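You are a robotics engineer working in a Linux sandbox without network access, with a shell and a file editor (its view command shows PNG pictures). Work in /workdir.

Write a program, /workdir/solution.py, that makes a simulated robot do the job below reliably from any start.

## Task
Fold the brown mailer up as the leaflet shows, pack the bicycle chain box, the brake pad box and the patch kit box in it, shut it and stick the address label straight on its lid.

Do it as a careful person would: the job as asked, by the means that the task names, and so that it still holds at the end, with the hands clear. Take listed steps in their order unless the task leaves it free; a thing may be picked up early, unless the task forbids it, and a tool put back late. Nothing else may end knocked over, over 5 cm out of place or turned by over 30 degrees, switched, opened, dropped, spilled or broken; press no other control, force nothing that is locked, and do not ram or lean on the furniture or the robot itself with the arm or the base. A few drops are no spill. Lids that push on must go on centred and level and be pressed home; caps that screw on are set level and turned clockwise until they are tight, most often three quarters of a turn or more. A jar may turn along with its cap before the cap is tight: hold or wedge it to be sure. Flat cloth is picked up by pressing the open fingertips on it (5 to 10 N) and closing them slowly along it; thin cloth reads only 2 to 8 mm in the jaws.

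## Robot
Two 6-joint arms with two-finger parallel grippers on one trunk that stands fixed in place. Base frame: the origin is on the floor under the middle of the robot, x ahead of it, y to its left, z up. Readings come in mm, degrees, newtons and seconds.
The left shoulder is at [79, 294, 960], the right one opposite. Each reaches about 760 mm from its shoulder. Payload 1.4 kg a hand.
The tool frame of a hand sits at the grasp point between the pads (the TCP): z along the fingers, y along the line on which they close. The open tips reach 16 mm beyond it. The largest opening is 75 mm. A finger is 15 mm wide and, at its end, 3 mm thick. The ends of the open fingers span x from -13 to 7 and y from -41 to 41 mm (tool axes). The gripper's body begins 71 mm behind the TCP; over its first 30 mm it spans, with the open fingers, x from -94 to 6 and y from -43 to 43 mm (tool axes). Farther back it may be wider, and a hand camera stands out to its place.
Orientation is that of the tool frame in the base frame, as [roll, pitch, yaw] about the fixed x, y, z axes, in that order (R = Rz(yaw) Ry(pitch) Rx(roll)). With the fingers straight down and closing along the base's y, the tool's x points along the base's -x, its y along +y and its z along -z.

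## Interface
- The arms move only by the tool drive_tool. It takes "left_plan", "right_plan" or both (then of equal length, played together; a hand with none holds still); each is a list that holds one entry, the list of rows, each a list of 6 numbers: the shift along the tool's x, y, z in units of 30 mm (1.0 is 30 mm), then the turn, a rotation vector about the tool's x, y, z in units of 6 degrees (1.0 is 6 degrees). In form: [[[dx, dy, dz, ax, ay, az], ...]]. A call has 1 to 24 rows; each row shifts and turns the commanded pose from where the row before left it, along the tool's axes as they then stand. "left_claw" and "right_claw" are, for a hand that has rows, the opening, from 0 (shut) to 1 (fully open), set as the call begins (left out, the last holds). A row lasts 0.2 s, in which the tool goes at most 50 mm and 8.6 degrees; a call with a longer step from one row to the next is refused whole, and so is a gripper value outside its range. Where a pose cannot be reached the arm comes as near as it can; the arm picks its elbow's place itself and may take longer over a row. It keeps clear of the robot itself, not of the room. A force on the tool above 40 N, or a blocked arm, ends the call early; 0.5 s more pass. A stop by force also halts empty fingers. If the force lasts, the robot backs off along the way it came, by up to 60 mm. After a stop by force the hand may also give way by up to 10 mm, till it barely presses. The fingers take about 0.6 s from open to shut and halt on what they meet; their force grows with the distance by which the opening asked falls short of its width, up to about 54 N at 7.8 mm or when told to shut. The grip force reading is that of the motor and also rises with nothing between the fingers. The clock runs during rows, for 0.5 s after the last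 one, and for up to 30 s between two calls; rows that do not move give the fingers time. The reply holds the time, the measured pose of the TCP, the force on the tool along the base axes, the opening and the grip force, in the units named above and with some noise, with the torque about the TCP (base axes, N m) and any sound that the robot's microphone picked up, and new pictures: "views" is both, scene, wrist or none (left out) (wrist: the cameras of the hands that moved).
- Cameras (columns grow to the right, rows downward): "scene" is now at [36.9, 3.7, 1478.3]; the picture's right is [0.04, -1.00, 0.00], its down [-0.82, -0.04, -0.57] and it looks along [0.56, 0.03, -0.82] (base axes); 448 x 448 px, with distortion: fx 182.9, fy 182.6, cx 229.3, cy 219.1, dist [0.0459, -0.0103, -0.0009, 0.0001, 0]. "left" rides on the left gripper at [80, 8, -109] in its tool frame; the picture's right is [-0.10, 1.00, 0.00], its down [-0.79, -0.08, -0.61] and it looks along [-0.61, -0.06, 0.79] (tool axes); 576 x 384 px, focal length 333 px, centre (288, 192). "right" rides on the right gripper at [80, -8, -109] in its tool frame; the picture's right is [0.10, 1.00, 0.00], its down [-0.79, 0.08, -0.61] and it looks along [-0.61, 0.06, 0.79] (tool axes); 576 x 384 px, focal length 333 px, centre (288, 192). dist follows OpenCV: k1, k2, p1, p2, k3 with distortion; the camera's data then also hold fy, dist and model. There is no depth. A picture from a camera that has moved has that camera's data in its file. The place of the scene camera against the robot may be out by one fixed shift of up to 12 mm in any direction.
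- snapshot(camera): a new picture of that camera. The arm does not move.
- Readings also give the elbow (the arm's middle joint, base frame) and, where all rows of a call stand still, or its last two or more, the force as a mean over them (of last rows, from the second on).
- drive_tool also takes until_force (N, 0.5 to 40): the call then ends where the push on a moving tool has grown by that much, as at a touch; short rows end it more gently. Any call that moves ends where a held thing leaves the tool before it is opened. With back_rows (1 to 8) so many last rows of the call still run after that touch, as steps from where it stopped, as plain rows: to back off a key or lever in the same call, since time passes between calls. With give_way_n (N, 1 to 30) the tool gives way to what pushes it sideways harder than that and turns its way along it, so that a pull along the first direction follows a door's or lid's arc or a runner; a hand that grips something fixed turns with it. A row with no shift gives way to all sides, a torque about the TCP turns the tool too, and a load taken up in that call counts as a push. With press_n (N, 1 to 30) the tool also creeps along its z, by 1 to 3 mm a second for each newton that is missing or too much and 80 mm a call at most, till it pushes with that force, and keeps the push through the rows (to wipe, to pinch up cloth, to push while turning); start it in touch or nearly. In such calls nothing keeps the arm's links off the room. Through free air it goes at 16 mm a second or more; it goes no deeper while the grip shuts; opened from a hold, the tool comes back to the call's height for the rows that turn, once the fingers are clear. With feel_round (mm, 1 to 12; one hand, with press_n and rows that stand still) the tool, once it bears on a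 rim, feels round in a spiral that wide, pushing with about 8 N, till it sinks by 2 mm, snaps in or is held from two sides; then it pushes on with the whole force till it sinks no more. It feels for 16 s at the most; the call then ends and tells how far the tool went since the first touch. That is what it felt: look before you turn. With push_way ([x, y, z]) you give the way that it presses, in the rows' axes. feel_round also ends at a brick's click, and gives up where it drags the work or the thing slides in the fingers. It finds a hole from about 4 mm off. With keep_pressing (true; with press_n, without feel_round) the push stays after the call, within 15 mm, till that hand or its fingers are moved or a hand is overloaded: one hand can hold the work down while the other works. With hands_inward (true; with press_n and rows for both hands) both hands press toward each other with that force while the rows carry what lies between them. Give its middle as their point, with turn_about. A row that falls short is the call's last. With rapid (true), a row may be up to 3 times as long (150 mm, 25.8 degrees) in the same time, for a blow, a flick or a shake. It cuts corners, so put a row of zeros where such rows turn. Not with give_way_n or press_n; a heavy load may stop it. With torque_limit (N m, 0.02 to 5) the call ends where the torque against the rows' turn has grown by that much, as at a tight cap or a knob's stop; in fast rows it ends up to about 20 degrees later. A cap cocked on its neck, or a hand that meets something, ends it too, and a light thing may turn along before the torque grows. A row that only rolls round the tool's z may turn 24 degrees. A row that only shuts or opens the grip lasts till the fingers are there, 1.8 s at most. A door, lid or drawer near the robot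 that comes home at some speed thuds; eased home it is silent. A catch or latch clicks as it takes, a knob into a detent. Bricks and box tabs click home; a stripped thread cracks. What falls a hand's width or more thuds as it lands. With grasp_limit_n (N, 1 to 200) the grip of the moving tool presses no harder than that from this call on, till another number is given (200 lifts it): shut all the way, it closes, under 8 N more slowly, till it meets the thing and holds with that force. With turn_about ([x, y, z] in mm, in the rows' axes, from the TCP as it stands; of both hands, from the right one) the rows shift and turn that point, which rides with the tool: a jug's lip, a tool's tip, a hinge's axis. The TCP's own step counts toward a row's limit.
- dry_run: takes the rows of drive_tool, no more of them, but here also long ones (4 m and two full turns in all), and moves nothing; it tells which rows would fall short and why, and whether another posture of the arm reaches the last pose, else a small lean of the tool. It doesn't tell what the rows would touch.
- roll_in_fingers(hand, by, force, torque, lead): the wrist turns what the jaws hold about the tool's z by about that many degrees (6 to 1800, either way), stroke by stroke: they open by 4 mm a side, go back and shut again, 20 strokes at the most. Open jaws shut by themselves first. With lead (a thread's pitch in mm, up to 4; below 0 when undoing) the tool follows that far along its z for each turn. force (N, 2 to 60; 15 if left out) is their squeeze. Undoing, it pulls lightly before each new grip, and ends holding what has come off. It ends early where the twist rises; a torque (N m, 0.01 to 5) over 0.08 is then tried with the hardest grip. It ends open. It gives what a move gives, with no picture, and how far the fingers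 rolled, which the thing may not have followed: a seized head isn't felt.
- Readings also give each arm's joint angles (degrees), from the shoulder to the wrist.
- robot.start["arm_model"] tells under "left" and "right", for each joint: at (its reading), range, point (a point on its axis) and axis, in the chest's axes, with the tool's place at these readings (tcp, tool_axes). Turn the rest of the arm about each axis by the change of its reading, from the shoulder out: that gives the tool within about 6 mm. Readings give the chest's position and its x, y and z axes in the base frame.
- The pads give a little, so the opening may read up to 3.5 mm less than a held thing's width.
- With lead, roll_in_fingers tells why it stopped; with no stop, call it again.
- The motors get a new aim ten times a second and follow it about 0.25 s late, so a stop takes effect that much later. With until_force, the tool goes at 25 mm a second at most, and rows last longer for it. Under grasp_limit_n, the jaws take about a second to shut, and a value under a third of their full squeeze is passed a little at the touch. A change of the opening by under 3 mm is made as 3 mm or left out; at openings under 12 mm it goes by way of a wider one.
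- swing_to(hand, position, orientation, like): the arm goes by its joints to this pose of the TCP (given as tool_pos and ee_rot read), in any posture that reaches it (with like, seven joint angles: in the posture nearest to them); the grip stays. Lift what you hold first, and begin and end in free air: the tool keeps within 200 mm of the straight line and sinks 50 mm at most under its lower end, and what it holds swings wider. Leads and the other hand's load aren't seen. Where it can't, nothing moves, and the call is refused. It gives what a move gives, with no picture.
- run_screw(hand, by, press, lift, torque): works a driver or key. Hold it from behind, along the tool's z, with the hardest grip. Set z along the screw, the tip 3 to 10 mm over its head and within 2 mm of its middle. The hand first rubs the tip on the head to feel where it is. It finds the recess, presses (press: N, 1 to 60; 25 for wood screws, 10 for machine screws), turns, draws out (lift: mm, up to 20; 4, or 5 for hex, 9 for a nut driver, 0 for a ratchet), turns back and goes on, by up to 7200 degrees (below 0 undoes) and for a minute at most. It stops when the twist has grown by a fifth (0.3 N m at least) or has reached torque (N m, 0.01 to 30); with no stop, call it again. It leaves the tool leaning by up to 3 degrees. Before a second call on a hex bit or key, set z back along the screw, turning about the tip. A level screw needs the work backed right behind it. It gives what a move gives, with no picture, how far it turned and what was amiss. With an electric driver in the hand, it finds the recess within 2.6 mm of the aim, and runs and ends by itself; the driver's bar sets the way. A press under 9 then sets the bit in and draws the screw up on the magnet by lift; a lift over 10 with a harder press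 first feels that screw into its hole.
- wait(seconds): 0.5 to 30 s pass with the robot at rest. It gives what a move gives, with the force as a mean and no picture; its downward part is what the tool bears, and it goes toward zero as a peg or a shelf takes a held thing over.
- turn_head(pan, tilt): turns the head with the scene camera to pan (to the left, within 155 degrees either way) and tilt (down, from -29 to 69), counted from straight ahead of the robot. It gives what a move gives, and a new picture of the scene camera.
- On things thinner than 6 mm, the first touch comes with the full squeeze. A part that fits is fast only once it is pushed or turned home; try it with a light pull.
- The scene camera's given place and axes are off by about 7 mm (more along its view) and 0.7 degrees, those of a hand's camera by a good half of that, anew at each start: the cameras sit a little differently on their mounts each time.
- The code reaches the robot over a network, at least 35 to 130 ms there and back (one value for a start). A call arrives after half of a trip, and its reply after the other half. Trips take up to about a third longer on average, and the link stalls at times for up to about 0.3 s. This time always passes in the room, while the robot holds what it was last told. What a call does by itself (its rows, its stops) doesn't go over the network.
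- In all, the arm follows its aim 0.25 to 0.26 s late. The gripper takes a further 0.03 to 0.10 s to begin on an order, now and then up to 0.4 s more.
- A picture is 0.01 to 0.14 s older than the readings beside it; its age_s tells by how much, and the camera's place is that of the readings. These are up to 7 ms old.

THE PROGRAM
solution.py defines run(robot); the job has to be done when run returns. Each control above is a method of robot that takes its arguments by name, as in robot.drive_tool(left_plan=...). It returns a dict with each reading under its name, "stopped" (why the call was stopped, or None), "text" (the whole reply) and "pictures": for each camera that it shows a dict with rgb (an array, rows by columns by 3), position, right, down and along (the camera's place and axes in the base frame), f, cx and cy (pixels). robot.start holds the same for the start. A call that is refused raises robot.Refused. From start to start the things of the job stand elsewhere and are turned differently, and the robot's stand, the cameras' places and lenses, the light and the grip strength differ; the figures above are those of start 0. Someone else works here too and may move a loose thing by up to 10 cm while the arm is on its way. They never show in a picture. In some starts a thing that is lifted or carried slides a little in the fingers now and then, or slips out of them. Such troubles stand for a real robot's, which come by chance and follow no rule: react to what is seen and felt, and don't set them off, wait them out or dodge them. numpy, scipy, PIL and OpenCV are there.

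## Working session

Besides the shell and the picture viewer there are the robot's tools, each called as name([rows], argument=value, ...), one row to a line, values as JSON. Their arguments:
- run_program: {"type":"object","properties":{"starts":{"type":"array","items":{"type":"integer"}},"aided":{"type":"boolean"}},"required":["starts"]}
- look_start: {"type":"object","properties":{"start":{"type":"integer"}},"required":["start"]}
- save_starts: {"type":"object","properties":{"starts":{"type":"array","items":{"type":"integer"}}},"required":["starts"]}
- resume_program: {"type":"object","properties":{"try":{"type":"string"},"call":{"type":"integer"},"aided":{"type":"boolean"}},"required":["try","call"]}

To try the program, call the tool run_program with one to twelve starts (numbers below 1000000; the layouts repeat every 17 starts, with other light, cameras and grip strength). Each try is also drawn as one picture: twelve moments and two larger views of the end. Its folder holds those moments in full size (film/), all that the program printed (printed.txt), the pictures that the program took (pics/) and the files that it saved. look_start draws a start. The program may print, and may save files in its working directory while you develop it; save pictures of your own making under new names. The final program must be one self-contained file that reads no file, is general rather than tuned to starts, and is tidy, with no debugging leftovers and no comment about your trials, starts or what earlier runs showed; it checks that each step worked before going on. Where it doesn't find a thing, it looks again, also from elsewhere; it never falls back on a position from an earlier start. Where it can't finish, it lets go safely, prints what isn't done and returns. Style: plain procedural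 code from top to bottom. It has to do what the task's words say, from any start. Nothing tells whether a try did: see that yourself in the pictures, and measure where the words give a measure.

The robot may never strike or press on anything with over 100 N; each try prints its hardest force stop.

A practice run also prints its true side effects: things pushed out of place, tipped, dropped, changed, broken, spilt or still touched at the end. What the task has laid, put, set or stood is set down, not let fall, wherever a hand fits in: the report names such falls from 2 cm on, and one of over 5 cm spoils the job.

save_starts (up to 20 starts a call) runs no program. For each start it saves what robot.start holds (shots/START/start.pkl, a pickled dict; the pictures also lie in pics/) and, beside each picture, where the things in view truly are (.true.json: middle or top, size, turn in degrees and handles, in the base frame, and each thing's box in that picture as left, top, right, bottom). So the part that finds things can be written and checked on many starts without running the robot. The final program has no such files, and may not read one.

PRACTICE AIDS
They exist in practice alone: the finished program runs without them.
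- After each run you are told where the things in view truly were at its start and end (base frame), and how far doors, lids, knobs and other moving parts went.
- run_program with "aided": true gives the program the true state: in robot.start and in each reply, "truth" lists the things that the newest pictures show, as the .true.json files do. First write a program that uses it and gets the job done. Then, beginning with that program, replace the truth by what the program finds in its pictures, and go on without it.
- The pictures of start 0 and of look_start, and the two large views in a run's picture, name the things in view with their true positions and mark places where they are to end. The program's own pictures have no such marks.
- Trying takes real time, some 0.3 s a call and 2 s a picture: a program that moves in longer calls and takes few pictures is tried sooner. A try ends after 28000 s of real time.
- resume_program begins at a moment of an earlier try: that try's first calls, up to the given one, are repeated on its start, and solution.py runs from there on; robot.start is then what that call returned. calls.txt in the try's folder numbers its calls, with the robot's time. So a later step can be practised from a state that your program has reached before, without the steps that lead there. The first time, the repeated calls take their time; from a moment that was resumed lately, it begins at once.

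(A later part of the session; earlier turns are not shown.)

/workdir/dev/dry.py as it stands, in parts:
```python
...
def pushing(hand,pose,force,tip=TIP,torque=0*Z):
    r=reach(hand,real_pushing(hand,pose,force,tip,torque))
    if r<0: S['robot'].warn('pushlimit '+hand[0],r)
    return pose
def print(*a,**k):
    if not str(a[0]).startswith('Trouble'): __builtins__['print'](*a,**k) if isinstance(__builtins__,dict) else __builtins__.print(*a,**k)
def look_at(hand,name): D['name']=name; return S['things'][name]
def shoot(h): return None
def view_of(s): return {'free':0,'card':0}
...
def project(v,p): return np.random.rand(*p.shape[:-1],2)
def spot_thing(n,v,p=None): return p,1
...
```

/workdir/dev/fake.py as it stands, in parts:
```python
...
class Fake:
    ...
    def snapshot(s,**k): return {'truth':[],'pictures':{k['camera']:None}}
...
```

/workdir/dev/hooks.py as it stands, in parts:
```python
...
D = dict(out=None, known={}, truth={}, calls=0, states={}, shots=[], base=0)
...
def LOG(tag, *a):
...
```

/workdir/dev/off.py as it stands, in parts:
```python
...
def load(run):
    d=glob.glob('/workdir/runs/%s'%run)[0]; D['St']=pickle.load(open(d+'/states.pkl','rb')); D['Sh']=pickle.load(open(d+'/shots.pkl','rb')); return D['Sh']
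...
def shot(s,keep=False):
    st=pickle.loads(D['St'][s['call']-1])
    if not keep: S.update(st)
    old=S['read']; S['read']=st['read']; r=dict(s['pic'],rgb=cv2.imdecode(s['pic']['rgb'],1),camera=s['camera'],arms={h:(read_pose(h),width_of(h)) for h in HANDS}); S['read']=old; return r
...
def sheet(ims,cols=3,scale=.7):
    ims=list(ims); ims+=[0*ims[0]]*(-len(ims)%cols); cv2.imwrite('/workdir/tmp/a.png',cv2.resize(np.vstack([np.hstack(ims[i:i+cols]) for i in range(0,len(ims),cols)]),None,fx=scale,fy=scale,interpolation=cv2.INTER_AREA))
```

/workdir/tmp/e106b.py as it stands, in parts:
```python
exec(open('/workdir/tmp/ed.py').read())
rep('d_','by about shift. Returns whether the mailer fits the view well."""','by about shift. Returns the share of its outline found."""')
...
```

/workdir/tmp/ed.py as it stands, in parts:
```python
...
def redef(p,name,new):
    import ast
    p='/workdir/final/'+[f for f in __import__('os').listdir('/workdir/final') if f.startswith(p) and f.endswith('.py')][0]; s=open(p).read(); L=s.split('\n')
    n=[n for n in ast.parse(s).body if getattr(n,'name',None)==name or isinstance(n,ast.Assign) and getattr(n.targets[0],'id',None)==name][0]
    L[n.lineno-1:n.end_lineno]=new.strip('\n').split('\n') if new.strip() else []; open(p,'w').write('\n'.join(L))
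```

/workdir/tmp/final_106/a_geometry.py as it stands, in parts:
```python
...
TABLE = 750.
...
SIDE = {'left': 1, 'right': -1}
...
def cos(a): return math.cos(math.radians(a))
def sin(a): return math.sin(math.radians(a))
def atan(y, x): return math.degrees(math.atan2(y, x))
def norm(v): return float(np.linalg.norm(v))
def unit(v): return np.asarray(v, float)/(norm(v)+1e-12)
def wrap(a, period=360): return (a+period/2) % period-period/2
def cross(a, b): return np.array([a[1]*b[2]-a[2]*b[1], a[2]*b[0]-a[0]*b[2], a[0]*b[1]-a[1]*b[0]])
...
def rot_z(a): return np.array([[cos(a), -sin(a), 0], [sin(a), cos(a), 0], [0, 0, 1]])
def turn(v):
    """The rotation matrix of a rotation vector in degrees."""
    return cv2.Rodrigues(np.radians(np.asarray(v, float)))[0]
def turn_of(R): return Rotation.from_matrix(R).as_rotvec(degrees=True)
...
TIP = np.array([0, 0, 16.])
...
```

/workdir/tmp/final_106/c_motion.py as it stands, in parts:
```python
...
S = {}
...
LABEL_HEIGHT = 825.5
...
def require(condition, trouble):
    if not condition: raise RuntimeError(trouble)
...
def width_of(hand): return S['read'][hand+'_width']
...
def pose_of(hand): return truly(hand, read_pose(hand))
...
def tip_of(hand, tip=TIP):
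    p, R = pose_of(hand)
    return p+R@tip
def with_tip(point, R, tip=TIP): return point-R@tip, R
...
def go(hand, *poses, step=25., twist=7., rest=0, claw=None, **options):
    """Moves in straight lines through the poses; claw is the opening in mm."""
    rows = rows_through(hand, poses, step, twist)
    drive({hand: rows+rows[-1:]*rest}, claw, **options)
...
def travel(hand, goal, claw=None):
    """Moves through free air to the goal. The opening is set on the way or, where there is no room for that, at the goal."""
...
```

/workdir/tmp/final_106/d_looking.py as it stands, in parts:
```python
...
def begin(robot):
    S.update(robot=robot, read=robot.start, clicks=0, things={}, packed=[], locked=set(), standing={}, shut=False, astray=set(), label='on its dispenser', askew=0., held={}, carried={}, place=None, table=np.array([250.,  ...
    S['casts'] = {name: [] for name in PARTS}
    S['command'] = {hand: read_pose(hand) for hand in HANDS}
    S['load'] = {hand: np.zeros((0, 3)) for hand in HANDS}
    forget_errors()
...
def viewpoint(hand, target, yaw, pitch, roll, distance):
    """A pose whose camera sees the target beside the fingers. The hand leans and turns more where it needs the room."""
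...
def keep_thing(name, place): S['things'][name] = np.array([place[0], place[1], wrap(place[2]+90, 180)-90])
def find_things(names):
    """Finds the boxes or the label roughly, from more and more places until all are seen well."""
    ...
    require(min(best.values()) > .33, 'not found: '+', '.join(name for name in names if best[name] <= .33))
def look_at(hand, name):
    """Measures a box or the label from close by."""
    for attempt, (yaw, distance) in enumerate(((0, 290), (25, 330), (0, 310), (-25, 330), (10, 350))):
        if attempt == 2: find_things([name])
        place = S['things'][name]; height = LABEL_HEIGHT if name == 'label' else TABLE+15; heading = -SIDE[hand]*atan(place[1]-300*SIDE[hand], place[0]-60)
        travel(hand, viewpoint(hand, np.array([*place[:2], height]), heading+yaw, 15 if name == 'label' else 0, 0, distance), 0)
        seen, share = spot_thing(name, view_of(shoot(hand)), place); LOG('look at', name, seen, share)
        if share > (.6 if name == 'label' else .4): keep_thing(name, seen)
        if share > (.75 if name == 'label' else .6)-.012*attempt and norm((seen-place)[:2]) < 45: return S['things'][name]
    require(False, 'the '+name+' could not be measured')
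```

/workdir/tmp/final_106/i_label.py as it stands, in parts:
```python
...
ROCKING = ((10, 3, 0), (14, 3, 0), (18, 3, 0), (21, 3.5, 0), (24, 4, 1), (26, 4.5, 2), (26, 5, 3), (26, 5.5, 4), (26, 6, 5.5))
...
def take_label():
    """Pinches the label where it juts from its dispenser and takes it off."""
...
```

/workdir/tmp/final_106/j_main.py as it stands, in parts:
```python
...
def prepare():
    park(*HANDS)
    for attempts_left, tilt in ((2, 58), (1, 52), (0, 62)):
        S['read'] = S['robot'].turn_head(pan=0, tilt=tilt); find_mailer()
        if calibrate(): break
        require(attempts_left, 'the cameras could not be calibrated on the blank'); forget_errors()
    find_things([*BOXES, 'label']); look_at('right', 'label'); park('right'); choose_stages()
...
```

```bash
cd /workdir; grep -n -E "STEP|TROUBLE" runs/106_start720/out.txt | cut -c1-150; cat final/g_boxes.py
```

```text
6:64 STEP moving the patch kit box aside 
11:85 STEP raising the front and back walls 
14:89 TROUBLE the arm was stopped: stopped in row 24 (right hand): the arm was blocked (hand on something outside); the commanded pose is now the meas
17:104 STEP raising the front and back walls 
38:246 STEP folding the back wall 
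42:269 STEP folding the front wall 
48:300 STEP folding the right ears 
59:340 STEP folding the left ears 
70:380 STEP folding the right side wall 
104:486 STEP folding the left ears 
111:526 STEP folding the left side wall 
149:627 STEP packing the bicycle chain box 
158:657 STEP packing the brake pad box 
161:667 STEP packing the brake pad box 
169:697 STEP packing the patch kit box 
182:763 STEP folding the right wing 
191:838 STEP folding the left wing 
198:891 STEP bending the tuck flap 
207:958 STEP shutting the lid 
231:1018 TROUBLE the arm was stopped: stopped in row 2 (right hand): the arm was blocked; the commanded pose is now the measured one 
234:1035 STEP opening the lid again 
248:1070 STEP shutting the lid 
276:1149 STEP opening the lid again 
290:1185 STEP shutting the lid 
318:1261 STEP opening the lid again 
332:1297 STEP shutting the lid 
360:1373 STEP opening the lid again 
374:1407 STEP shutting the lid 
404:1486 STEP opening the lid again 
418:1522 STEP shutting the lid 
451:1622 STEP opening the lid again 
465:1658 STEP shutting the lid 
#: The three boxes. Each has a place in the mailer, the hand's lean there, and the leans along the box with which it may be taken for that
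STOWAGE = {'bicycle chain box': ((0, 12, 18), (90, 12, 15), (12, 6, 18)), 'brake pad box': ((-27, 4, 32), (0, 0, 40), (40, 44)), 'patch kit box': ((27, 4, 32), (0, 0, 40), (40, 44))}
ANY_LEAN = (0, 10, 20, 30, 40)
def footprint(name, place): return block(place, BOXES[name][1])[1]+rectangle(BOXES[name][1], 5)[0]@rot_z(place[2]).T
def grasp_for(hand, name, place, leans, blocks):
    """The roomiest pose with the jaws across a box, and its lean; None if there is none."""
    width = BOXES[name][1][1]+24; best = (3, None)
    for lean in leans:
        for yaw in (place[2], place[2]+180):
            pose = with_tip(np.array([place[0], place[1], TABLE+9]), rot_z(yaw)@rot_y(-lean)@DOWN); room = min(reach(hand, pose), reach(hand, moved(pose, 50*Z)), 10)
            if room > best[0]: room = min(room, distance_to(blocks, *beads(hand, moved(pose, 6*Z), width))-3)-lean/100
            if room > best[0]: best = (room, (pose, lean))
    return best[1]
def holds(hand, name): return abs(width_of(hand)-BOXES[name][1][1]+1.5) < 4
def pick(hand, name, pose):
    length, width, height = BOXES[name][1]
    travel(hand, moved(pose, 45*Z), width+24); view = view_of(shoot(hand)); seen, share = fit_block(view, S['things'][name], BOXES[name][1], TABLE, box_contrast(view, BOXES[name][0]), True); LOG('look at', name, seen, share)
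    require(share > .5, 'the '+name+' is not where it was seen')
    pose = moved(pose, (seen-S['things'][name])*[1, 1, 0]); keep_thing(name, seen); go(hand, moved(pose, 25*Z)); settle(hand, moved(pose, 25*Z))
    go(hand, moved(pose, sag(hand)), step=10, rest=1); grip(hand, 0, 6, grasp_limit_n=14); LOG('picked', name, width_of(hand), pose_of(hand)[0]-pose[0])
    require(holds(hand, name), 'the '+name+' is not between the fingers')
    outline = footprint(name, S['things'].pop(name)); S['load'][hand] = (np.vstack([outline-Z*height/2, outline+Z*height/2])-pose[0])@pose[1]; S['carried'][hand] = name
    go(hand, moved(pose, 35*Z), step=12)
def open_hand(hand, claw):
    relax(hand); grip(hand, claw, 3); S['load'][hand] = np.zeros((0, 3)); S['carried'].pop(hand, None)
def set_down(hand, name, place, pose):
    travel(hand, moved(pose, 35*Z)); require(holds(hand, name), 'the '+name+' slipped out')
    go(hand, moved(pose, 18*Z)); settle(hand, moved(pose, 18*Z)); go(hand, moved(pose, sag(hand)*[1, 1, .5]-2*Z), step=8, rest=1)
    open_hand(hand, BOXES[name][1][1]+24); keep_thing(name, place); go(hand, moved(pose, 50*Z))
def put_away(hand):
    """Sets the box in the hand down on a free part of the table."""
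    name = S['carried'][hand]; lean = math.degrees(math.acos(-pose_of(hand)[1][2, 2])); S['things'][name] = np.array([420, 300*SIDE[hand], 0.])
    goal = free_place(hand, name, lean, [spot(hand, 0*Z)]); S['things'].pop(name)
    if goal: set_down(hand, name, *goal)
def pull(hand, name):
    """Draws a box that is too far to grasp toward the shoulder with a fingertip on its top."""
    place = S['things'][name]; toward = unit([80-place[0], 300*SIDE[hand]-place[1], 0]); top = np.array([*place[:2], TABLE+BOXES[name][1][2]])
    options = [with_tip(top, rot_z(atan(-toward[1], -toward[0]))@rot_y(-lean)@DOWN, TIP_EDGE) for lean in (28, 36, 44, 52)]; pose = max(options, key=lambda pose: min(6, reach(hand, moved(pose, 30*Z))))
    room = dispenser_blocks()+box_blocks(name)+mailer_blocks(); ways = [length*rot_z(aside)@toward for length in (90, 60, 35) for aside in (0, 25, -25, 50, -50)]
    shift = max(ways, key=lambda shift: min(12, distance_to(room, footprint(name, place+shift)-Z*8))); end = moved(pose, shift)
    travel(hand, moved(pose, 30*Z), 0); go(hand, moved(pose, 12*Z)); settle(hand, moved(pose, 12*Z))
    go(hand, pose, pushing(hand, pose, -6*Z), *[pushing(hand, moved(pose, shift*share), 3.5*unit(shift)-6*Z) for share in (.1, 1)], pushing(hand, end, -6*Z), end, moved(end, 50*Z), step=8)
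    keep_thing(name, place+shift)
def free_place(hand, name, lean, keep_out):
    """A free place to set a box down with this lean: if possible one from which it can be taken for packing."""
    front, right, left = S['table']; blocks = surroundings(name); now = S['things'][name]
    places = [np.array([x, y*SIDE[hand], yaw]) for x in np.arange(front+50, 680, 20) for y in np.arange(100, 520, 20) for yaw in (0, 30, -30, 60, -60, 90) if right+55 < y*SIDE[hand] < left-55]
    places.sort(key=lambda place: norm((place-now)[:2])+.5*abs(place[2]))
    def free(place):
        outline = footprint(name, place)
        return outline[:, 0].min() > front+8 and distance_to([block(place, BOXES[name][1])], keep_out) > 20 and distance_to(blocks[1:], outline-8*Z) > 22
    for leans in (STOWAGE[name][2], (lean,)):
        for place in filter(free, places):
            grasp = grasp_for(hand, name, place, (lean,), blocks)
            if grasp and grasp_for(hand, name, place, leans, fixed_blocks()+box_blocks(name)+S['open mailer']): return place, grasp[0]
    return None
def shift_box(hand, name, keep_out):
    """Moves a box to a better place, or at least nearer."""
    for leans in (ANY_LEAN[:2], ANY_LEAN[2:3], ANY_LEAN[3:]):
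        grasp = grasp_for(hand, name, S['things'][name], leans, surroundings(name)); goal = grasp and free_place(hand, name, grasp[1], keep_out)
        if goal:
            LOG('shift', name, S['things'][name], grasp[1], goal[0]); pick(hand, name, grasp[0]); set_down(hand, name, *goal)
            return
    LOG('pull', name, S['things'][name]); pull(hand, name)
def work_area():
    """Points on the parts of the table that the mailer and the fingertips pass over from now on."""
    stages = S['stages']; flat = blank(); lying = EDGE_POINT[abs(EDGE_POINT[:, 1]) < 110]
    places = [S['place'], stages['flat'], stages['stood'], stages['over'], stages['work']] if flat else [S['place'], stages['work']]
    fingers = grid(np.arange(-300, 301, 20.), np.arange(-90, 51, 20.), 0).reshape(-1, 3); patches = [(stages['work'], fingers)]+[(stages['flat'], grid([-210, -185, -160, -140], [85, 110, 130], 0).reshape(-1, 3))]*flat
    for a, b in zip(places, places[1:]):
        change = np.array([*(b-a)[:2], wrap(b[2]-a[2])])
        patches += [(a+change*share, (EDGE_POINT if b is stages['flat'] else lying)[::3]) for share in np.linspace(0, 1, 2+int(abs(change[2])/10+norm(change[:2])/40))]
    return np.vstack([[*place[:2], TABLE+9]+points@rot_z(place[2]).T for place, points in patches])
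def in_the_way(): return [name for name in BOXES if name in S['things'] and distance_to([block(S['things'][name], BOXES[name][1])], work_area()) < 2]
def clear_away(name):
    hand = nearer_hand(S['things'][name]); look_at(hand, name)
    if name in in_the_way(): shift_box(hand, name, work_area())
    park(hand)
def overhang(hand, name):
    """Looks into the mailer. Returns how far a box juts over its walls or into the wings' way, as a shift in the room; None if it is not there."""
    channel, size = BOXES[name]; top = CARD+size[2]+20*(STOWAGE[name][0][2] > 25); points = grid(np.arange(-130, 131, 2.), np.arange(-90, 91, 2.), top)
    travel(hand, viewpoint(hand, spot('right', STOWAGE[name][0]), 10, 0, 0, 300), 0); shot = shoot(hand); read_mailer([view_of(shot)], {}); view = view_of(shot)
    coloured = sample(tint(view, channel)*view['open'], project(view, spot('right', 0*Z)+points@axes_for('right').T)) > .6
    points = points[cv2.erode(coloured.astype(np.uint8), np.ones((2, 2))) > 0]
    if (abs(points[:, :2]) < [80, 48]).all(1).sum() < 40: return None
    low, high = np.percentile(points, (1, 99), axis=0); LOG('extent', name, len(points), low[:2], high[:2]); inside = np.array([66, 51, 99])
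    return way('right', (high-inside).clip(0)+(low+inside).clip(None, 0))
def stow(hand, name):
    """Lowers a box into the mailer. Where it comes to lean on a wall, it is taken again and moved off that wall."""
    point, lean, _ = STOWAGE[name]; back = 10 if point[2] < 25 else 6; width = BOXES[name][1][1]
    def above(forward, z): return put(hand, (-SIDE[hand]*point[0], point[1]+forward, z), leaning(hand, *lean))
    def leave(): LOG('@down', hand); open_hand(hand, width+7); go(hand, backed(aim_of(hand), 25), above(-back-10, 100), step=12)
    for attempts_left in (1, 0):
        travel(hand, above(-45, 105)); go(hand, above(-back, 82)); settle(hand, above(-back, 82)); offset = sag(hand)
        require(holds(hand, name), 'the '+name+' slipped out')
        if sighted(hand):
            go(hand, moved(above(-back/2, (point[2]+82)/2), offset*[1, 1, .5]), moved(above(0, point[2]), offset*[1, 1, .3]), step=8, rest=1)
            if got(hand)[2] < point[2]+13: break
        LOG('@kept', hand); go(hand, moved(above(-back, 82), offset), above(-45, 115), step=12); require(attempts_left, 'the '+name+' did not go down into the mailer')
        park(hand); look(hands=(OTHER[hand],))
    leave()
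    for _ in range(3):
        jut = overhang(hand, name)
        if jut is None or norm(jut) < 1: return jut is not None
        travel(hand, above(-back-10, 100), width+12); go(hand, above(-back, 82)); settle(hand, above(-back, 82)); pose = above(0, point[2]+9)
        go(hand, pose, step=8, rest=1); grip(hand, 0, 6, grasp_limit_n=10); go(hand, moved(pose, -jut-9*unit(jut)), step=5, rest=2); leave()
    return True
def pack(name):
    bring_to(S['stages']['work'], 25, 7)
    if name not in S['things']:
        if overhang('left', name) is not None: return S['packed'].append(name)
        find_things([name])
    hand = nearer_hand(S['things'][name]); place = look_at(hand, name); grasp = grasp_for(hand, name, place, STOWAGE[name][2], surroundings(name))
    if grasp is None:
        shift_box(hand, name, [spot(hand, 0*Z)]); park(hand)
        return
    pick(hand, name, grasp[0])
    if stow(hand, name): S['packed'].append(name)
    park(hand); look()
```

```bash
cd /workdir; cat > tmp/s44.py <<'E'
exec(open('/workdir/dev/off.py').read())
ims=[]
for run,calls in (('106_start723',(907,941,1009)),('106_start722',(1069,1134,1195)),('106_start721',(52,54,62))):
    Sh=load(run)
    for s in Sh:
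        if s['call'] in calls:
            sh=shot(s); v=view_of(sh); c=project(v,np.array([*S['things']['label'][:2],LABEL_HEIGHT])).astype(int); im=np.pad(v['rgb'][...,::-1],((130,130),(130,130),(0,0)))[c[1]+30:c[1]+230,c[0]:c[0]+260]
            ims.append(cv2.resize(im[::-1,::-1],None,fx=1.7,fy=1.7,interpolation=cv2.INTER_CUBIC))
sheet(ims,3,1)
E
python3 tmp/s44.py
```

```text
(no output)
```

View /workdir/tmp/a.png

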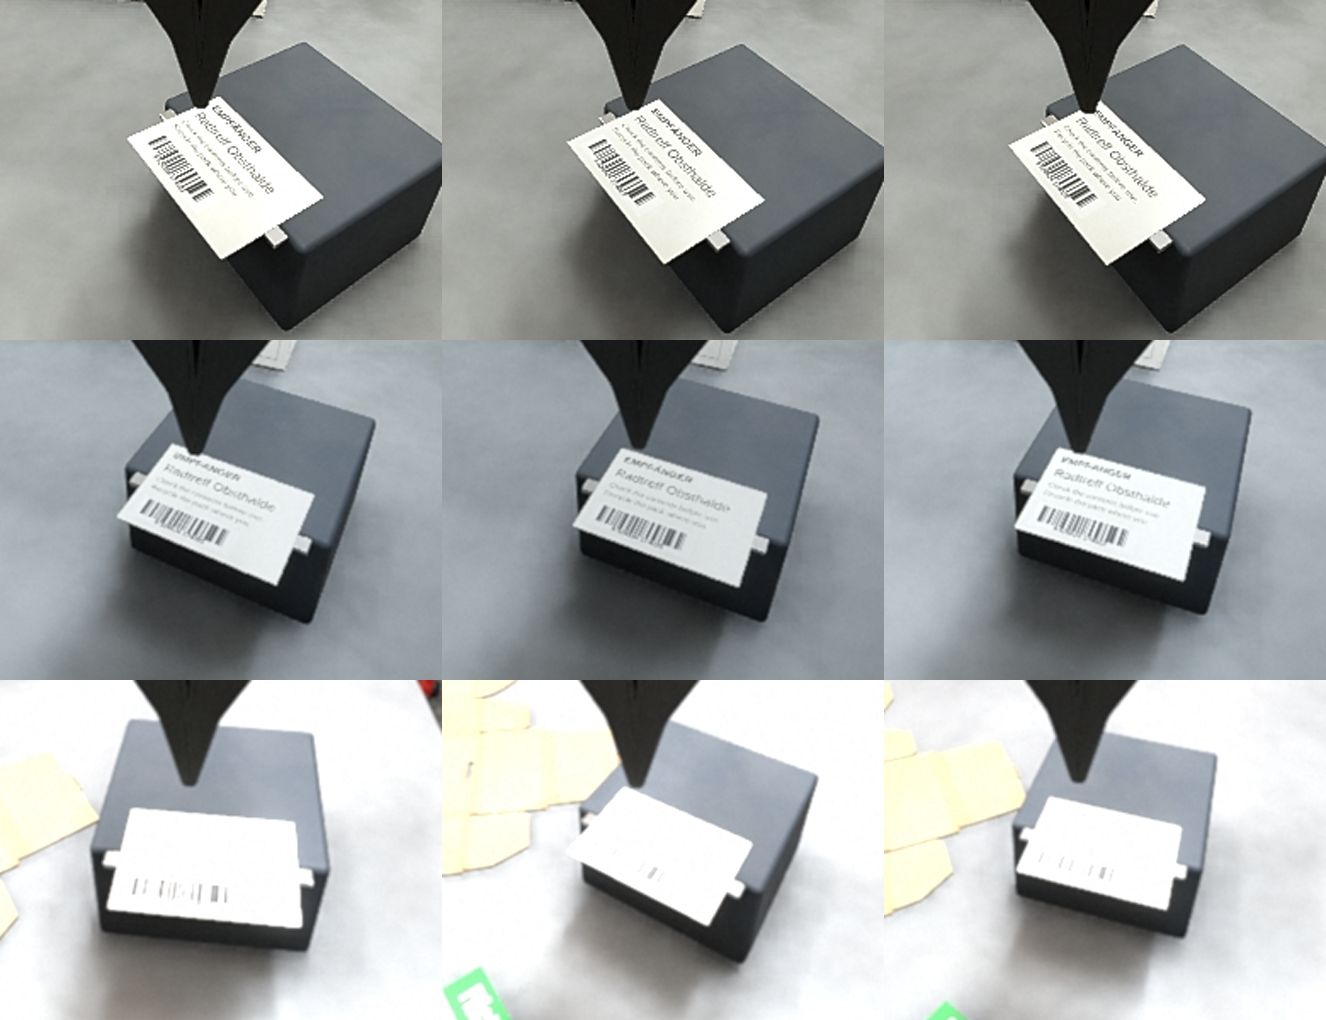

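```bash
cd /workdir; cat dev/f4.py | cut -c1-200; cat > dev/x1.py <<'E'
import os
def NUM(): return int(re.findall(r'start(\d+)', os.getcwd()+' '+' '.join(os.listdir('.')))[-1]) if re.findall(r'start(\d+)', os.getcwd()) else -1
DEPTH = 15
def at_label(place, height, pitch, ahead=0.):
    flat = rot_z(place[2]); fingers = flat@[0, cos(pitch), -sin(pitch)]; R = np.array([flat[:, 0], cross(fingers, flat[:, 0]), fingers]).T
    return with_tip(np.array([place[0], place[1], height])+(ahead-DEPTH)*flat[:, 1], R)
def rock_loose(hand):
    tip = tip_of(hand); R = pose_of(hand)[1]; ahead = unit(cross(Z, R[:, 0])); side = cross(ahead, Z); F = np.array([side, ahead, Z])
    def follows(roll, up, back):
        aim = pushing(hand, with_tip(tip, turn(ahead*roll)@R), up*Z-back*ahead); go(hand, aim, step=5, twist=4, rest=2, claw=0, grasp_limit_n=200)
        asked = aim[0]+aim[1]@TIP-tip; come = (tip_of(hand)-tip)@unit(asked); r = S['read']; S['robot'].snapshot(camera=hand); T = D['truth']
        print(D['calls'], 'rock', roll, 'tip', (F@(tip_of(hand)-tip)).round().astype(int), 'turn', (F@turn_of(pose_of(hand)[1]@R.T)).round().astype(int), 'F', (-F@r[hand+'_wrist_force']).round().astype(int), 'M', (-100*F@r[hand+'_ft_torque']).round().astype(int), 'w%.1f g%d' % (width_of(hand), r[hand+'_gripper_force']), 'feeder', T.get('label feeder', {}).get('tilt'), 'label', T['address label'].get('tilt'), file=D['out'], flush=True)
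        return come > max(13, .55*norm(asked))
    for roll, up, back in ROCKING[:7]:
        for s in (1, -1):
            if follows(s*roll, up, back) and follows(0, 4.5, 0): return True
    go(hand, with_tip(tip, R), step=5, twist=4, rest=2)
    return False
def main(robot):
    begin(robot); prepare(); take_label(); S['robot'].snapshot(camera='right'); LOG('label at', D['truth']['address label']['centre'])
E
python3 - <<'E'
exec(open('/workdir/tmp/ed.py').read())
redef('d_','look_at','''def look_at(hand, name):
    """Measures a box or the label from close by. A faint outline counts once it is found in the same place from two sides."""
    faint, clear = (.5, .75) if name == 'label' else (.4, .6); before = None
    for attempt, (yaw, distance) in enumerate(((0, 290), (25, 330), (0, 310), (-25, 330), (10, 350))):
        if attempt == 2: find_things([name])
        place = S['things'][name]; height = LABEL_HEIGHT if name == 'label' else TABLE+15; heading = -SIDE[hand]*atan(place[1]-300*SIDE[hand], place[0]-60)
        travel(hand, viewpoint(hand, np.array([*place[:2], height]), heading+yaw, 15 if name == 'label' else 0, 0, distance), 0)
        seen, share = spot_thing(name, view_of(shoot(hand)), place); LOG('look at', name, seen, share)
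        if share <= faint: continue
        again = before is not None and norm((seen-before)[:2]) < 6 and abs(wrap(seen[2]-before[2], 180)) < 3; keep_thing(name, seen); before = seen
        if again or share > clear and norm((seen-place)[:2]) < 45: return S['things'][name]
    require(False, 'the '+name+' could not be measured')
'''.replace('again =','confirmed =').replace('if again or','if confirmed or'))
E
sh mk.sh dev/x1.py; grep -n "def wrap" final/a_geometry.py
```

```text
def main(robot):
    D['strict']=0; import os; n=int(os.getcwd().split('start')[-1])
    if n==615: once('lock_in',lambda hand: LOG('SABOTAGE'))
    if n==622:
        real=lay_label
        def shifted(): LOG('SABOTAGE'); S['place']=S['place']+[15,-45,6]; real()
        once('lay_label',shifted)
    job(robot)
30:def wrap(a, period=360): return (a+period/2) % period-period/2
```

run_program(starts=[718,722,723,730,716,721], aided=true)

```text
start 718: the program ran to its end; ended at 143 s after 91 calls; force stops 0; side effects: post label is still touched; picture: runs/107_start718/film.png
truly, at the start (base frame, mm): brown mailer middle [482.0, -6.0, 751.0], turned -100.0 degrees; bicycle chain box middle [457.0, 357.0, 760.0], turned -156.0 degrees; brown mailer inside top [486.0, -6.0, 753.0], turned -100.0 degrees; brake pad box middle [651.0, 264.0, 759.0], turned 140.0 degrees; patch kit box middle [435.0, -379.0, 760.0], turned -4.0 degrees; address label middle [579.0, -228.0, 826.0], turned -112.0 degrees; brown mailer right front ear middle [389.0, -97.0, 751.0], turned to -0.0 degrees (shut 90.0, open 0.0); brown mailer right wall top middle [456.0, -150.0, 751.0], turned to -0.0 degrees (shut 90.0, open 0.0); brown mailer right inner wall middle [450.0, -180.0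, 751.0], turned to -0.0 degrees (shut 90.0, open 0.0); brown mailer left front ear middle [427.0, 112.0, 751.0], turned to -0.0 degrees (shut 90.0, open 0.0); brown mailer right outer wall middle [461.0, -120.0, 751.0], turned to -0.0 degrees (shut 90.0, open 0.0); brown mailer front wall middle [407.0, 8.0, 751.0], turned to 0.0 degrees (shut 90.0, open 0.0); brown mailer left outer wall middle [503.0, 108.0, 751.0], turned to -0.0 degrees (shut 90.0, open 0.0); brown mailer left wall top middle [508.0, 139.0, 751.0], turned to -0.0 degrees (shut 90.0, open 0.0); brown mailer right back ear middle [537.0, -124.0, 751.0], turned to 0.0 degrees (shut 90.0, open 0.0); brown mailer left inner wall middle [514.0, 168.0, 751.0], turned to -0.0 degrees (shut 90.0, open 0.0)
truly, at the end (base frame, mm): brown mailer middle [482.0, -6.0, 751.0], turned -100.0 degrees; bicycle chain box middle [457.0, 357.0, 760.0], turned -156.0 degrees; brown mailer inside top [486.0, -6.0, 753.0], turned -100.0 degrees; brake pad box middle [651.0, 264.0, 759.0], turned 140.0 degrees; patch kit box middle [435.0, -379.0, 760.0], turned -4.0 degrees; address label middle [230.0, -307.0, 932.0], turned -150.0 degrees; brown mailer right inner wall middle [450.0, -180.0, 751.0], turned to -0.0 degrees (shut 90.0, open 0.0); brown mailer right front ear middle [389.0, -97.0, 751.0], turned to -0.0 degrees (shut 90.0, open 0.0); brown mailer right wall top middle [456.0, -150.0, 751.0], turned to -0.0 degrees (shut 90.0, open 0.0); brown mailer left front ear middle [427.0, 112.0, 751.0], turned to -0.0 degrees (shut 90.0, open 0.0); brown mailer right outer wall middle [461.0, -120.0, 751.0], turned to -0.0 degrees (shut 90.0, open 0.0); brown mailer left inner wall middle [514.0, 168.0, 751.0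], turned to -0.0 degrees (shut 90.0, open 0.0); brown mailer left wall top middle [508.0, 139.0, 751.0], turned to -0.0 degrees (shut 90.0, open 0.0); brown mailer left outer wall middle [503.0, 108.0, 751.0], turned to -0.0 degrees (shut 90.0, open 0.0); brown mailer front wall middle [407.0, 8.0, 751.0], turned to 0.0 degrees (shut 90.0, open 0.0); brown mailer right back ear middle [537.0, -124.0, 751.0], turned to 0.0 degrees (shut 90.0, open 0.0)
truly, parts that move: brown mailer right front ear turns from 90 (shut) to 0 (open) degrees: -0 at the start, -0 to -0 on the way, -0 at the end; brown mailer right wall top turns from 90 (shut) to 0 (open) degrees: -0 at the start, -0 to -0 on the way, -0 at the end; brown mailer right inner wall turns from 90 (shut) to 0 (open) degrees: -0 at the start, -0 to -0 on the way, -0 at the end; brown mailer left front ear turns from 90 (shut) to 0 (open) degrees: -0 at the start, -0 to -0 on the way, -0 at the end; brown mailer right outer wall turns from 90 (shut) to 0 (open) degrees: -0 at the start, -0 to -0 on the way, -0 at the end; brown mailer front wall turns from 90 (shut) to 0 (open) degrees: 0 at the start, 0 to 0 on the way, 0 at the end; brown mailer left outer wall turns from 90 (shut) to 0 (open) degrees: -0 at the start, -0 to -0 on the way, -0 at the end; brown mailer left wall top turns from 90 (shut) to 0 (open) degrees: -0 at the start, -0 to -0 on the way, -0 at the end

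start 722: the program ran to its end; ended at 143 s after 96 calls; force stops 0; side effects: post label is still touched; picture: runs/107_start722/film.png
truly, at the start (base frame, mm): brown mailer middle [466.0, 161.0, 751.0], turned -124.0 degrees; bicycle chain box middle [405.0, 350.0, 760.0], turned 107.0 degrees; brown mailer inside top [469.0, 158.0, 753.0], turned -124.0 degrees; brake pad box middle [566.0, 394.0, 759.0], turned 160.0 degrees; patch kit box middle [435.0, -244.0, 760.0], turned 12.0 degrees; address label middle [553.0, -142.0, 826.0], turned -93.0 degrees; brown mailer right inner wall middle [367.0, 14.0, 751.0], turned to -0.0 degrees (shut 90.0, open 0.0); brown mailer right wall top middle [384.0, 39.0, 751.0], turned to -0.0 degrees (shut 90.0, open 0.0); brown mailer right outer wall middle [401.0, 65.0, 751.0], turned to -0.0 degrees (shut 90.0, open 0.0); brown mailer right front ear middle [344.0, 115.0, 751.0], turned to -0.0 degrees (shut 90.0, open 0.0); paint shaker start button middle [433.0, 670.0, 910.0], slid to -0.0 (shut 0.0, open 3.0); brown mailer right back ear middle [469.0, 31.0, 751.0], turned to 0.0 degrees (shut 90.0, open 0.0); brown mailer right lid wing middle [537.0, -5.0, 751.0], turned to 0.0 degrees (shut 90.0, open 0.0); brown mailer front wall middle [403.0, 203.0, 751.0], turned to 0.0 degrees (shut 90.0, open 0.0); shaker hood middle [511.0, 740.0, 1065.0], turned to -0.0 degrees (shut 0.0, open 100.0); brown mailer back wall middle [529.0, 118.0, 751.0], turned to -0.0 degrees (shut 90.0, open 0.0)
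truly, at the end (base frame, mm): brown mailer middle [466.0, 161.0, 751.0], turned -124.0 degrees; bicycle chain box middle [405.0, 350.0, 760.0], turned 107.0 degrees; brown mailer inside top [469.0, 158.0, 753.0], turned -124.0 degrees; brake pad box middle [566.0, 394.0, 759.0], turned 160.0 degrees; patch kit box middle [435.0, -244.0, 760.0], turned 12.0 degrees; address label middle [224.0, -309.0, 930.0], turned -150.0 degrees; brown mailer front wall middle [403.0, 203.0, 751.0], turned to 0.0 degrees (shut 90.0, open 0.0); brown mailer right front ear middle [344.0, 115.0, 751.0], turned to -0.0 degrees (shut 90.0, open 0.0); brown mailer left front ear middle [463.0, 291.0, 751.0], turned to -0.0 degrees (shut 90.0, open 0.0); brown mailer right outer wall middle [401.0, 65.0, 751.0], turned to -0.0 degrees (shut 90.0, open 0.0); brown mailer right wall top middle [384.0, 39.0, 751.0], turned to -0.0 degrees (shut 90.0, open 0.0); brown mailer left outer wall middle [531.0, 257.0, 751.0], turned to -0.0 degrees (shut 90.0, open 0.0); brown mailer right inner wall middle [367.0, 14.0, 751.0], turned to -0.0 degrees (shut 90.0, open 0.0); brown mailer left wall top middle [548.0, 282.0, 751.0], turned to -0.0 degrees (shut 90.0, open 0.0); brown mailer left inner wall middle [565.0, 307.0, 751.0], turned to -0.0 degrees (shut 90.0, open 0.0); brown mailer back wall middle [529.0, 118.0, 751.0], turned to -0.0 degrees (shut 90.0, open 0.0)
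truly, parts that move: brown mailer right inner wall turns from 90 (shut) to 0 (open) degrees: -0 at the start, -0 to -0 on the way, -0 at the end; brown mailer right wall top turns from 90 (shut) to 0 (open) degrees: -0 at the start, -0 to -0 on the way, -0 at the end; brown mailer right outer wall turns from 90 (shut) to 0 (open) degrees: -0 at the start, -0 to -0 on the way, -0 at the end; brown mailer right front ear turns from 90 (shut) to 0 (open) degrees: -0 at the start, -0 to -0 on the way, -0 at the end; paint shaker start button slides from 0 (shut) to 3 (open) mm: -0 at the start, -0 to -0 on the way, -0 at the end; brown mailer right back ear turns from 90 (shut) to 0 (open) degrees: 0 at the start, 0 to 0 on the way, 0 at the end; brown mailer right lid wing turns from 90 (shut) to 0 (open) degrees: 0 at the start, 0 to 0 on the way, 0 at the end; brown mailer front wall turns from 90 (shut) to 0 (open) degrees: 0 at the start, 0 to 0 on the way, 0 at the end

start 723: the program ran to its end; ended at 140 s after 94 calls; force stops 0; side effects: post label is still touched; picture: runs/107_start723/film.png
truly, at the start (base frame, mm): brown mailer middle [490.0, 159.0, 751.0], turned -114.0 degrees; bicycle chain box middle [536.0, 423.0, 760.0], turned 92.0 degrees; brown mailer inside top [494.0, 157.0, 753.0], turned -114.0 degrees; brake pad box middle [377.0, 361.0, 759.0], turned -174.0 degrees; patch kit box middle [438.0, -170.0, 760.0], turned -178.0 degrees; address label middle [536.0, -156.0, 826.0], turned -124.0 degrees; brown mailer front wall middle [421.0, 190.0, 751.0], turned to 0.0 degrees (shut 90.0, open 0.0); brown mailer right inner wall middle [418.0, -3.0, 751.0], turned to -0.0 degrees (shut 90.0, open 0.0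); brown mailer right front ear middle [378.0, 93.0, 751.0], turned to -0.0 degrees (shut 90.0, open 0.0); brown mailer left front ear middle [465.0, 286.0, 751.0], turned to -0.0 degrees (shut 90.0, open 0.0); brown mailer right wall top middle [430.0, 25.0, 751.0], turned to -0.0 degrees (shut 90.0, open 0.0); brown mailer right outer wall middle [443.0, 53.0, 751.0], turned to -0.0 degrees (shut 90.0, open 0.0); brown mailer left outer wall middle [538.0, 264.0, 751.0], turned to -0.0 degrees (shut 90.0, open 0.0); brown mailer left wall top middle [550.0, 293.0, 751.0], turned to -0.0 degrees (shut 90.0, open 0.0); brown mailer right back ear middle [515.0, 31.0, 751.0], turned to 0.0 degrees (shut 90.0, open 0.0); brown mailer left inner wall middle [563.0, 320.0, 751.0], turned to -0.0 degrees (shut 90.0, open 0.0)
truly, at the end (base frame, mm): brown mailer middle [490.0, 159.0, 751.0], turned -114.0 degrees; bicycle chain box middle [536.0, 423.0, 760.0], turned 92.0 degrees; brown mailer inside top [494.0, 157.0, 753.0], turned -114.0 degrees; brake pad box middle [377.0, 361.0, 759.0], turned -174.0 degrees; patch kit box middle [438.0, -170.0, 760.0], turned -178.0 degrees; address label middle [232.0, -300.0, 929.0], turned -149.0 degrees; brown mailer front wall middle [421.0, 190.0, 751.0], turned to 0.0 degrees (shut 90.0, open 0.0); brown mailer left front ear middle [465.0, 286.0, 751.0], turned to -0.0 degrees (shut 90.0, open 0.0); brown mailer right front ear middle [378.0, 93.0, 751.0], turned to -0.0 degrees (shut 90.0, open 0.0); brown mailer left outer wall middle [538.0, 264.0, 751.0], turned to -0.0 degrees (shut 90.0, open 0.0); brown mailer left wall top middle [550.0, 293.0, 751.0], turned to -0.0 degrees (shut 90.0, open 0.0); brown mailer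 right outer wall middle [443.0, 53.0, 751.0], turned to -0.0 degrees (shut 90.0, open 0.0); brown mailer left inner wall middle [563.0, 320.0, 751.0], turned to -0.0 degrees (shut 90.0, open 0.0); label feeder middle [570.0, -182.0, 787.0], turned -124.0 degrees; brown mailer right wall top middle [430.0, 25.0, 751.0], turned to -0.0 degrees (shut 90.0, open 0.0); brown mailer right inner wall middle [418.0, -3.0, 751.0], turned to -0.0 degrees (shut 90.0, open 0.0)
truly, parts that move: brown mailer front wall turns from 90 (shut) to 0 (open) degrees: 0 at the start, 0 to 0 on the way, 0 at the end; brown mailer right inner wall turns from 90 (shut) to 0 (open) degrees: -0 at the start, -0 to -0 on the way, -0 at the end; brown mailer right front ear turns from 90 (shut) to 0 (open) degrees: -0 at the start, -0 to -0 on the way, -0 at the end; brown mailer left front ear turns from 90 (shut) to 0 (open) degrees: -0 at the start, -0 to -0 on the way, -0 at the end; brown mailer right wall top turns from 90 (shut) to 0 (open) degrees: -0 at the start, -0 to -0 on the way, -0 at the end; brown mailer right outer wall turns from 90 (shut) to 0 (open) degrees: -0 at the start, -0 to -0 on the way, -0 at the end; brown mailer left outer wall turns from 90 (shut) to 0 (open) degrees: -0 at the start, -0 to -0 on the way, -0 at the end; brown mailer left wall top turns from 90 (shut) to 0 (open) degrees: -0 at the start, -0 to -0 on the way, -0 at the end

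start 730: the program ran to its end; ended at 130 s after 86 calls; force stops 0; side effects: post label is still touched; picture: runs/107_start730/film.png
truly, at the start (base frame, mm): brown mailer middle [437.0, 65.0, 751.0], turned -80.0 degrees; bicycle chain box middle [420.0, 349.0, 760.0], turned 0.0 degrees; brown mailer inside top [441.0, 66.0, 753.0], turned -80.0 degrees; brake pad box middle [551.0, 368.0, 759.0], turned -85.0 degrees; patch kit box middle [367.0, -165.0, 760.0], turned -62.0 degrees; address label middle [537.0, -157.0, 826.0], turned -111.0 degrees; brown mailer left front ear middle [345.0, 157.0, 751.0], turned to -0.0 degrees (shut 90.0, open 0.0); brown mailer left wall top middle [412.0, 210.0, 751.0], turned to -0.0 degrees (shut 90.0, open 0.0); brown mailer left outer wall middle [418.0, 179.0, 751.0], turned to -0.0 degrees (shut 90.0, open 0.0); brown mailer left inner wall middle [407.0, 239.0, 751.0], turned to -0.0 degrees (shut 90.0, open 0.0); brown mailer front wall middle [362.0, 52.0, 751.0], turned to 0.0 degrees (shut 90.0, open 0.0); brown mailer left back ear middle [493.0, 182.0, 751.0], turned to 0.0 degrees (shut 90.0, open 0.0); brown mailer back wall middle [512.0, 78.0, 751.0], turned to -0.0 degrees (shut 90.0, open 0.0); brown mailer left lid wing middle [570.0, 186.0, 751.0], turned to 0.0 degrees (shut 90.0, open 0.0); brown mailer right front ear middle [380.0, -52.0, 751.0], turned to -0.0 degrees (shut 90.0, open 0.0); brown mailer lid middle [586.0, 90.0, 751.0], turned to -0.0 degrees (shut 90.0, open 0.0)
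truly, at the end (base frame, mm): brown mailer middle [437.0, 65.0, 751.0], turned -80.0 degrees; bicycle chain box middle [420.0, 349.0, 760.0], turned 0.0 degrees; brown mailer inside top [441.0, 66.0, 753.0], turned -80.0 degrees; brake pad box middle [551.0, 368.0, 759.0], turned -85.0 degrees; patch kit box middle [367.0, -165.0, 760.0], turned -62.0 degrees; address label middle [230.0, -304.0, 928.0], turned -149.0 degrees; brown mailer left front ear middle [345.0, 157.0, 751.0], turned to -0.0 degrees (shut 90.0, open 0.0); brown mailer left inner wall middle [407.0, 239.0, 751.0], turned to -0.0 degrees (shut 90.0, open 0.0); brown mailer left wall top middle [412.0, 210.0, 751.0], turned to -0.0 degrees (shut 90.0, open 0.0); brown mailer left outer wall middle [418.0, 179.0, 751.0], turned to -0.0 degrees (shut 90.0, open 0.0); brown mailer front wall middle [362.0, 52.0, 751.0], turned to 0.0 degrees (shut 90.0, open 0.0); brown mailer left back ear middle [493.0, 182.0, 751.0], turned to 0.0 degrees (shut 90.0, open 0.0); brown mailer right front ear middle [380.0, -52.0, 751.0], turned to -0.0 degrees (shut 90.0, open 0.0); brown mailer right inner wall middle [466.0, -109.0, 751.0], turned to -0.0 degrees (shut 90.0, open 0.0); brown mailer right wall top middle [461.0, -80.0, 751.0], turned to -0.0 degrees (shut 90.0, open 0.0); brown mailer right outer wall middle [456.0, -49.0, 751.0], turned to -0.0 degrees (shut 90.0, open 0.0)
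truly, parts that move: brown mailer left front ear turns from 90 (shut) to 0 (open) degrees: -0 at the start, -0 to -0 on the way, -0 at the end; brown mailer left wall top turns from 90 (shut) to 0 (open) degrees: -0 at the start, -0 to -0 on the way, -0 at the end; brown mailer left outer wall turns from 90 (shut) to 0 (open) degrees: -0 at the start, -0 to -0 on the way, -0 at the end; brown mailer left inner wall turns from 90 (shut) to 0 (open) degrees: -0 at the start, -0 to -0 on the way, -0 at the end; brown mailer front wall turns from 90 (shut) to 0 (open) degrees: 0 at the start, 0 to 0 on the way, 0 at the end; brown mailer left back ear turns from 90 (shut) to 0 (open) degrees: 0 at the start, 0 to 0 on the way, 0 at the end; brown mailer back wall turns from 90 (shut) to 0 (open) degrees: -0 at the start, -0 to -0 on the way, -0 at the end; brown mailer left lid wing turns from 90 (shut) to 0 (open) degrees: 0 at the start, 0 to 0 on the way, 0 at the end

start 716: the program ran to its end; ended at 128 s after 84 calls; force stops 0; side effects: post label is still touched; picture: runs/107_start716/film.png
truly, at the start (base frame, mm): brown mailer middle [465.0, -18.0, 751.0], turned -94.0 degrees; bicycle chain box middle [426.0, 272.0, 760.0], turned 103.0 degrees; brown mailer inside top [469.0, -19.0, 753.0], turned -94.0 degrees; brake pad box middle [596.0, 279.0, 759.0], turned 172.0 degrees; patch kit box middle [453.0, -437.0, 760.0], turned 0.0 degrees; address label middle [599.0, -314.0, 826.0], turned -80.0 degrees; brown mailer left front ear middle [398.0, 93.0, 751.0], turned to -0.0 degrees (shut 90.0, open 0.0); brown mailer right front ear middle [382.0, -118.0, 751.0], turned to -0.0 degrees (shut 90.0, open 0.0); brown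 mailer front wall middle [389.0, -13.0, 751.0], turned to 0.0 degrees (shut 90.0, open 0.0); brown mailer left wall top middle [476.0, 128.0, 751.0], turned to -0.0 degrees (shut 90.0, open 0.0); brown mailer left outer wall middle [474.0, 97.0, 751.0], turned to -0.0 degrees (shut 90.0, open 0.0); brown mailer left inner wall middle [478.0, 158.0, 751.0], turned to -0.0 degrees (shut 90.0, open 0.0); brown mailer right outer wall middle [456.0, -134.0, 751.0], turned to -0.0 degrees (shut 90.0, open 0.0); brown mailer right wall top middle [454.0, -165.0, 751.0], turned to -0.0 degrees (shut 90.0, open 0.0); brown mailer right inner wall middle [452.0, -195.0, 751.0], turned to -0.0 degrees (shut 90.0, open 0.0); brown mailer left back ear middle [548.0, 82.0, 751.0], turned to 0.0 degrees (shut 90.0, open 0.0)
truly, at the end (base frame, mm): brown mailer middle [465.0, -18.0, 751.0], turned -94.0 degrees; bicycle chain box middle [426.0, 272.0, 760.0], turned 103.0 degrees; brown mailer inside top [469.0, -19.0, 753.0], turned -94.0 degrees; brake pad box middle [596.0, 279.0, 759.0], turned 172.0 degrees; patch kit box middle [453.0, -437.0, 760.0], turned 0.0 degrees; address label middle [237.0, -297.0, 927.0], turned -150.0 degrees; brown mailer right front ear middle [382.0, -118.0, 751.0], turned to -0.0 degrees (shut 90.0, open 0.0); brown mailer right inner wall middle [452.0, -195.0, 751.0], turned to -0.0 degrees (shut 90.0, open 0.0); brown mailer right wall top middle [454.0, -165.0, 751.0], turned to -0.0 degrees (shut 90.0, open 0.0); brown mailer left front ear middle [398.0, 93.0, 751.0], turned to -0.0 degrees (shut 90.0, open 0.0); brown mailer right outer wall middle [456.0, -134.0, 751.0], turned to -0.0 degrees (shut 90.0, open 0.0); brown mailer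 left inner wall middle [478.0, 158.0, 751.0], turned to -0.0 degrees (shut 90.0, open 0.0); brown mailer left wall top middle [476.0, 128.0, 751.0], turned to -0.0 degrees (shut 90.0, open 0.0); brown mailer left outer wall middle [474.0, 97.0, 751.0], turned to -0.0 degrees (shut 90.0, open 0.0); brown mailer front wall middle [389.0, -13.0, 751.0], turned to 0.0 degrees (shut 90.0, open 0.0); brown mailer right back ear middle [532.0, -130.0, 751.0], turned to 0.0 degrees (shut 90.0, open 0.0)
truly, parts that move: brown mailer left front ear turns from 90 (shut) to 0 (open) degrees: -0 at the start, -0 to -0 on the way, -0 at the end; brown mailer right front ear turns from 90 (shut) to 0 (open) degrees: -0 at the start, -0 to -0 on the way, -0 at the end; brown mailer front wall turns from 90 (shut) to 0 (open) degrees: 0 at the start, 0 to 0 on the way, 0 at the end; brown mailer left wall top turns from 90 (shut) to 0 (open) degrees: -0 at the start, -0 to -0 on the way, -0 at the end; brown mailer left outer wall turns from 90 (shut) to 0 (open) degrees: -0 at the start, -0 to -0 on the way, -0 at the end; brown mailer left inner wall turns from 90 (shut) to 0 (open) degrees: -0 at the start, -0 to -0 on the way, -0 at the end; brown mailer right outer wall turns from 90 (shut) to 0 (open) degrees: -0 at the start, -0 to -0 on the way, -0 at the end; brown mailer right wall top turns from 90 (shut) to 0 (open) degrees: -0 at the start, -0 to -0 on the way, -0 at the end

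start 721: the program ran to its end; ended at 135 s after 91 calls; force stops 0; side effects: post label is still touched; picture: runs/107_start721/film.png
truly, at the start (base frame, mm): brown mailer middle [444.0, -48.0, 751.0], turned -53.0 degrees; bicycle chain box middle [360.0, 280.0, 760.0], turned -56.0 degrees; brown mailer inside top [447.0, -46.0, 753.0], turned -53.0 degrees; brake pad box middle [469.0, 208.0, 759.0], turned -97.0 degrees; patch kit box middle [326.0, -269.0, 760.0], turned -115.0 degrees; address label middle [441.0, -313.0, 826.0], turned -92.0 degrees; brown mailer front wall middle [383.0, -94.0, 751.0], turned to 0.0 degrees (shut 90.0, open 0.0); brown mailer right front ear middle [447.0, -178.0, 751.0], turned to -0.0 degrees (shut 90.0, open 0.0); brown mailer left inner wall middle [338.0, 93.0, 751.0], turned to -0.0 degrees (shut 90.0, open 0.0); brown mailer left wall top middle [356.0, 69.0, 751.0], turned to -0.0 degrees (shut 90.0, open 0.0); brown mailer left outer wall middle [375.0, 45.0, 751.0], turned to -0.0 degrees (shut 90.0, open 0.0); label feeder middle [494.0, -315.0, 787.0], turned -92.0 degrees; brown mailer right outer wall middle [513.0, -141.0, 751.0], turned to -0.0 degrees (shut 90.0, open 0.0); brown mailer left front ear middle [320.0, -8.0, 751.0], turned to -0.0 degrees (shut 90.0, open 0.0); brown mailer left back ear middle [441.0, 82.0, 751.0], turned to 0.0 degrees (shut 90.0, open 0.0); brown mailer right wall top middle [532.0, -166.0, 751.0], turned to -0.0 degrees (shut 90.0, open 0.0)
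truly, at the end (base frame, mm): brown mailer middle [444.0, -48.0, 751.0], turned -53.0 degrees; bicycle chain box middle [360.0, 280.0, 760.0], turned -56.0 degrees; brown mailer inside top [447.0, -46.0, 753.0], turned -53.0 degrees; brake pad box middle [469.0, 208.0, 759.0], turned -97.0 degrees; patch kit box middle [326.0, -269.0, 760.0], turned -115.0 degrees; address label middle [231.0, -299.0, 930.0], turned -150.0 degrees; brown mailer left inner wall middle [338.0, 93.0, 751.0], turned to -0.0 degrees (shut 90.0, open 0.0); label feeder middle [494.0, -311.0, 787.0], turned -98.0 degrees; brown mailer right front ear middle [447.0, -178.0, 751.0], turned to -0.0 degrees (shut 90.0, open 0.0); brown mailer front wall middle [383.0, -94.0, 751.0], turned to 0.0 degrees (shut 90.0, open 0.0); brown mailer left wall top middle [356.0, 69.0, 751.0], turned to -0.0 degrees (shut 90.0, open 0.0); brown mailer left outer wall middle [375.0, 45.0, 751.0], turned to -0.0 degrees (shut 90.0, open 0.0); brown mailer left back ear middle [441.0, 82.0, 751.0], turned to 0.0 degrees (shut 90.0, open 0.0); brown mailer left front ear middle [320.0, -8.0, 751.0], turned to -0.0 degrees (shut 90.0, open 0.0); brown mailer right outer wall middle [513.0, -141.0, 751.0], turned to -0.0 degrees (shut 90.0, open 0.0); brown mailer right wall top middle [532.0, -166.0, 751.0], turned to -0.0 degrees (shut 90.0, open 0.0)
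truly, parts that move: brown mailer front wall turns from 90 (shut) to 0 (open) degrees: 0 at the start, 0 to 0 on the way, 0 at the end; brown mailer right front ear turns from 90 (shut) to 0 (open) degrees: -0 at the start, -0 to -0 on the way, -0 at the end; brown mailer left inner wall turns from 90 (shut) to 0 (open) degrees: -0 at the start, -0 to -0 on the way, -0 at the end; brown mailer left wall top turns from 90 (shut) to 0 (open) degrees: -0 at the start, -0 to -0 on the way, -0 at the end; brown mailer left outer wall turns from 90 (shut) to 0 (open) degrees: -0 at the start, -0 to -0 on the way, -0 at the end; brown mailer right outer wall turns from 90 (shut) to 0 (open) degrees: -0 at the start, -0 to -0 on the way, -0 at the end; brown mailer left front ear turns from 90 (shut) to 0 (open) degrees: -0 at the start, -0 to -0 on the way, -0 at the end; brown mailer left back ear turns from 90 (shut) to 0 (open) degrees: 0 at the start, 0 to 0 on the way, 0 at the end
```

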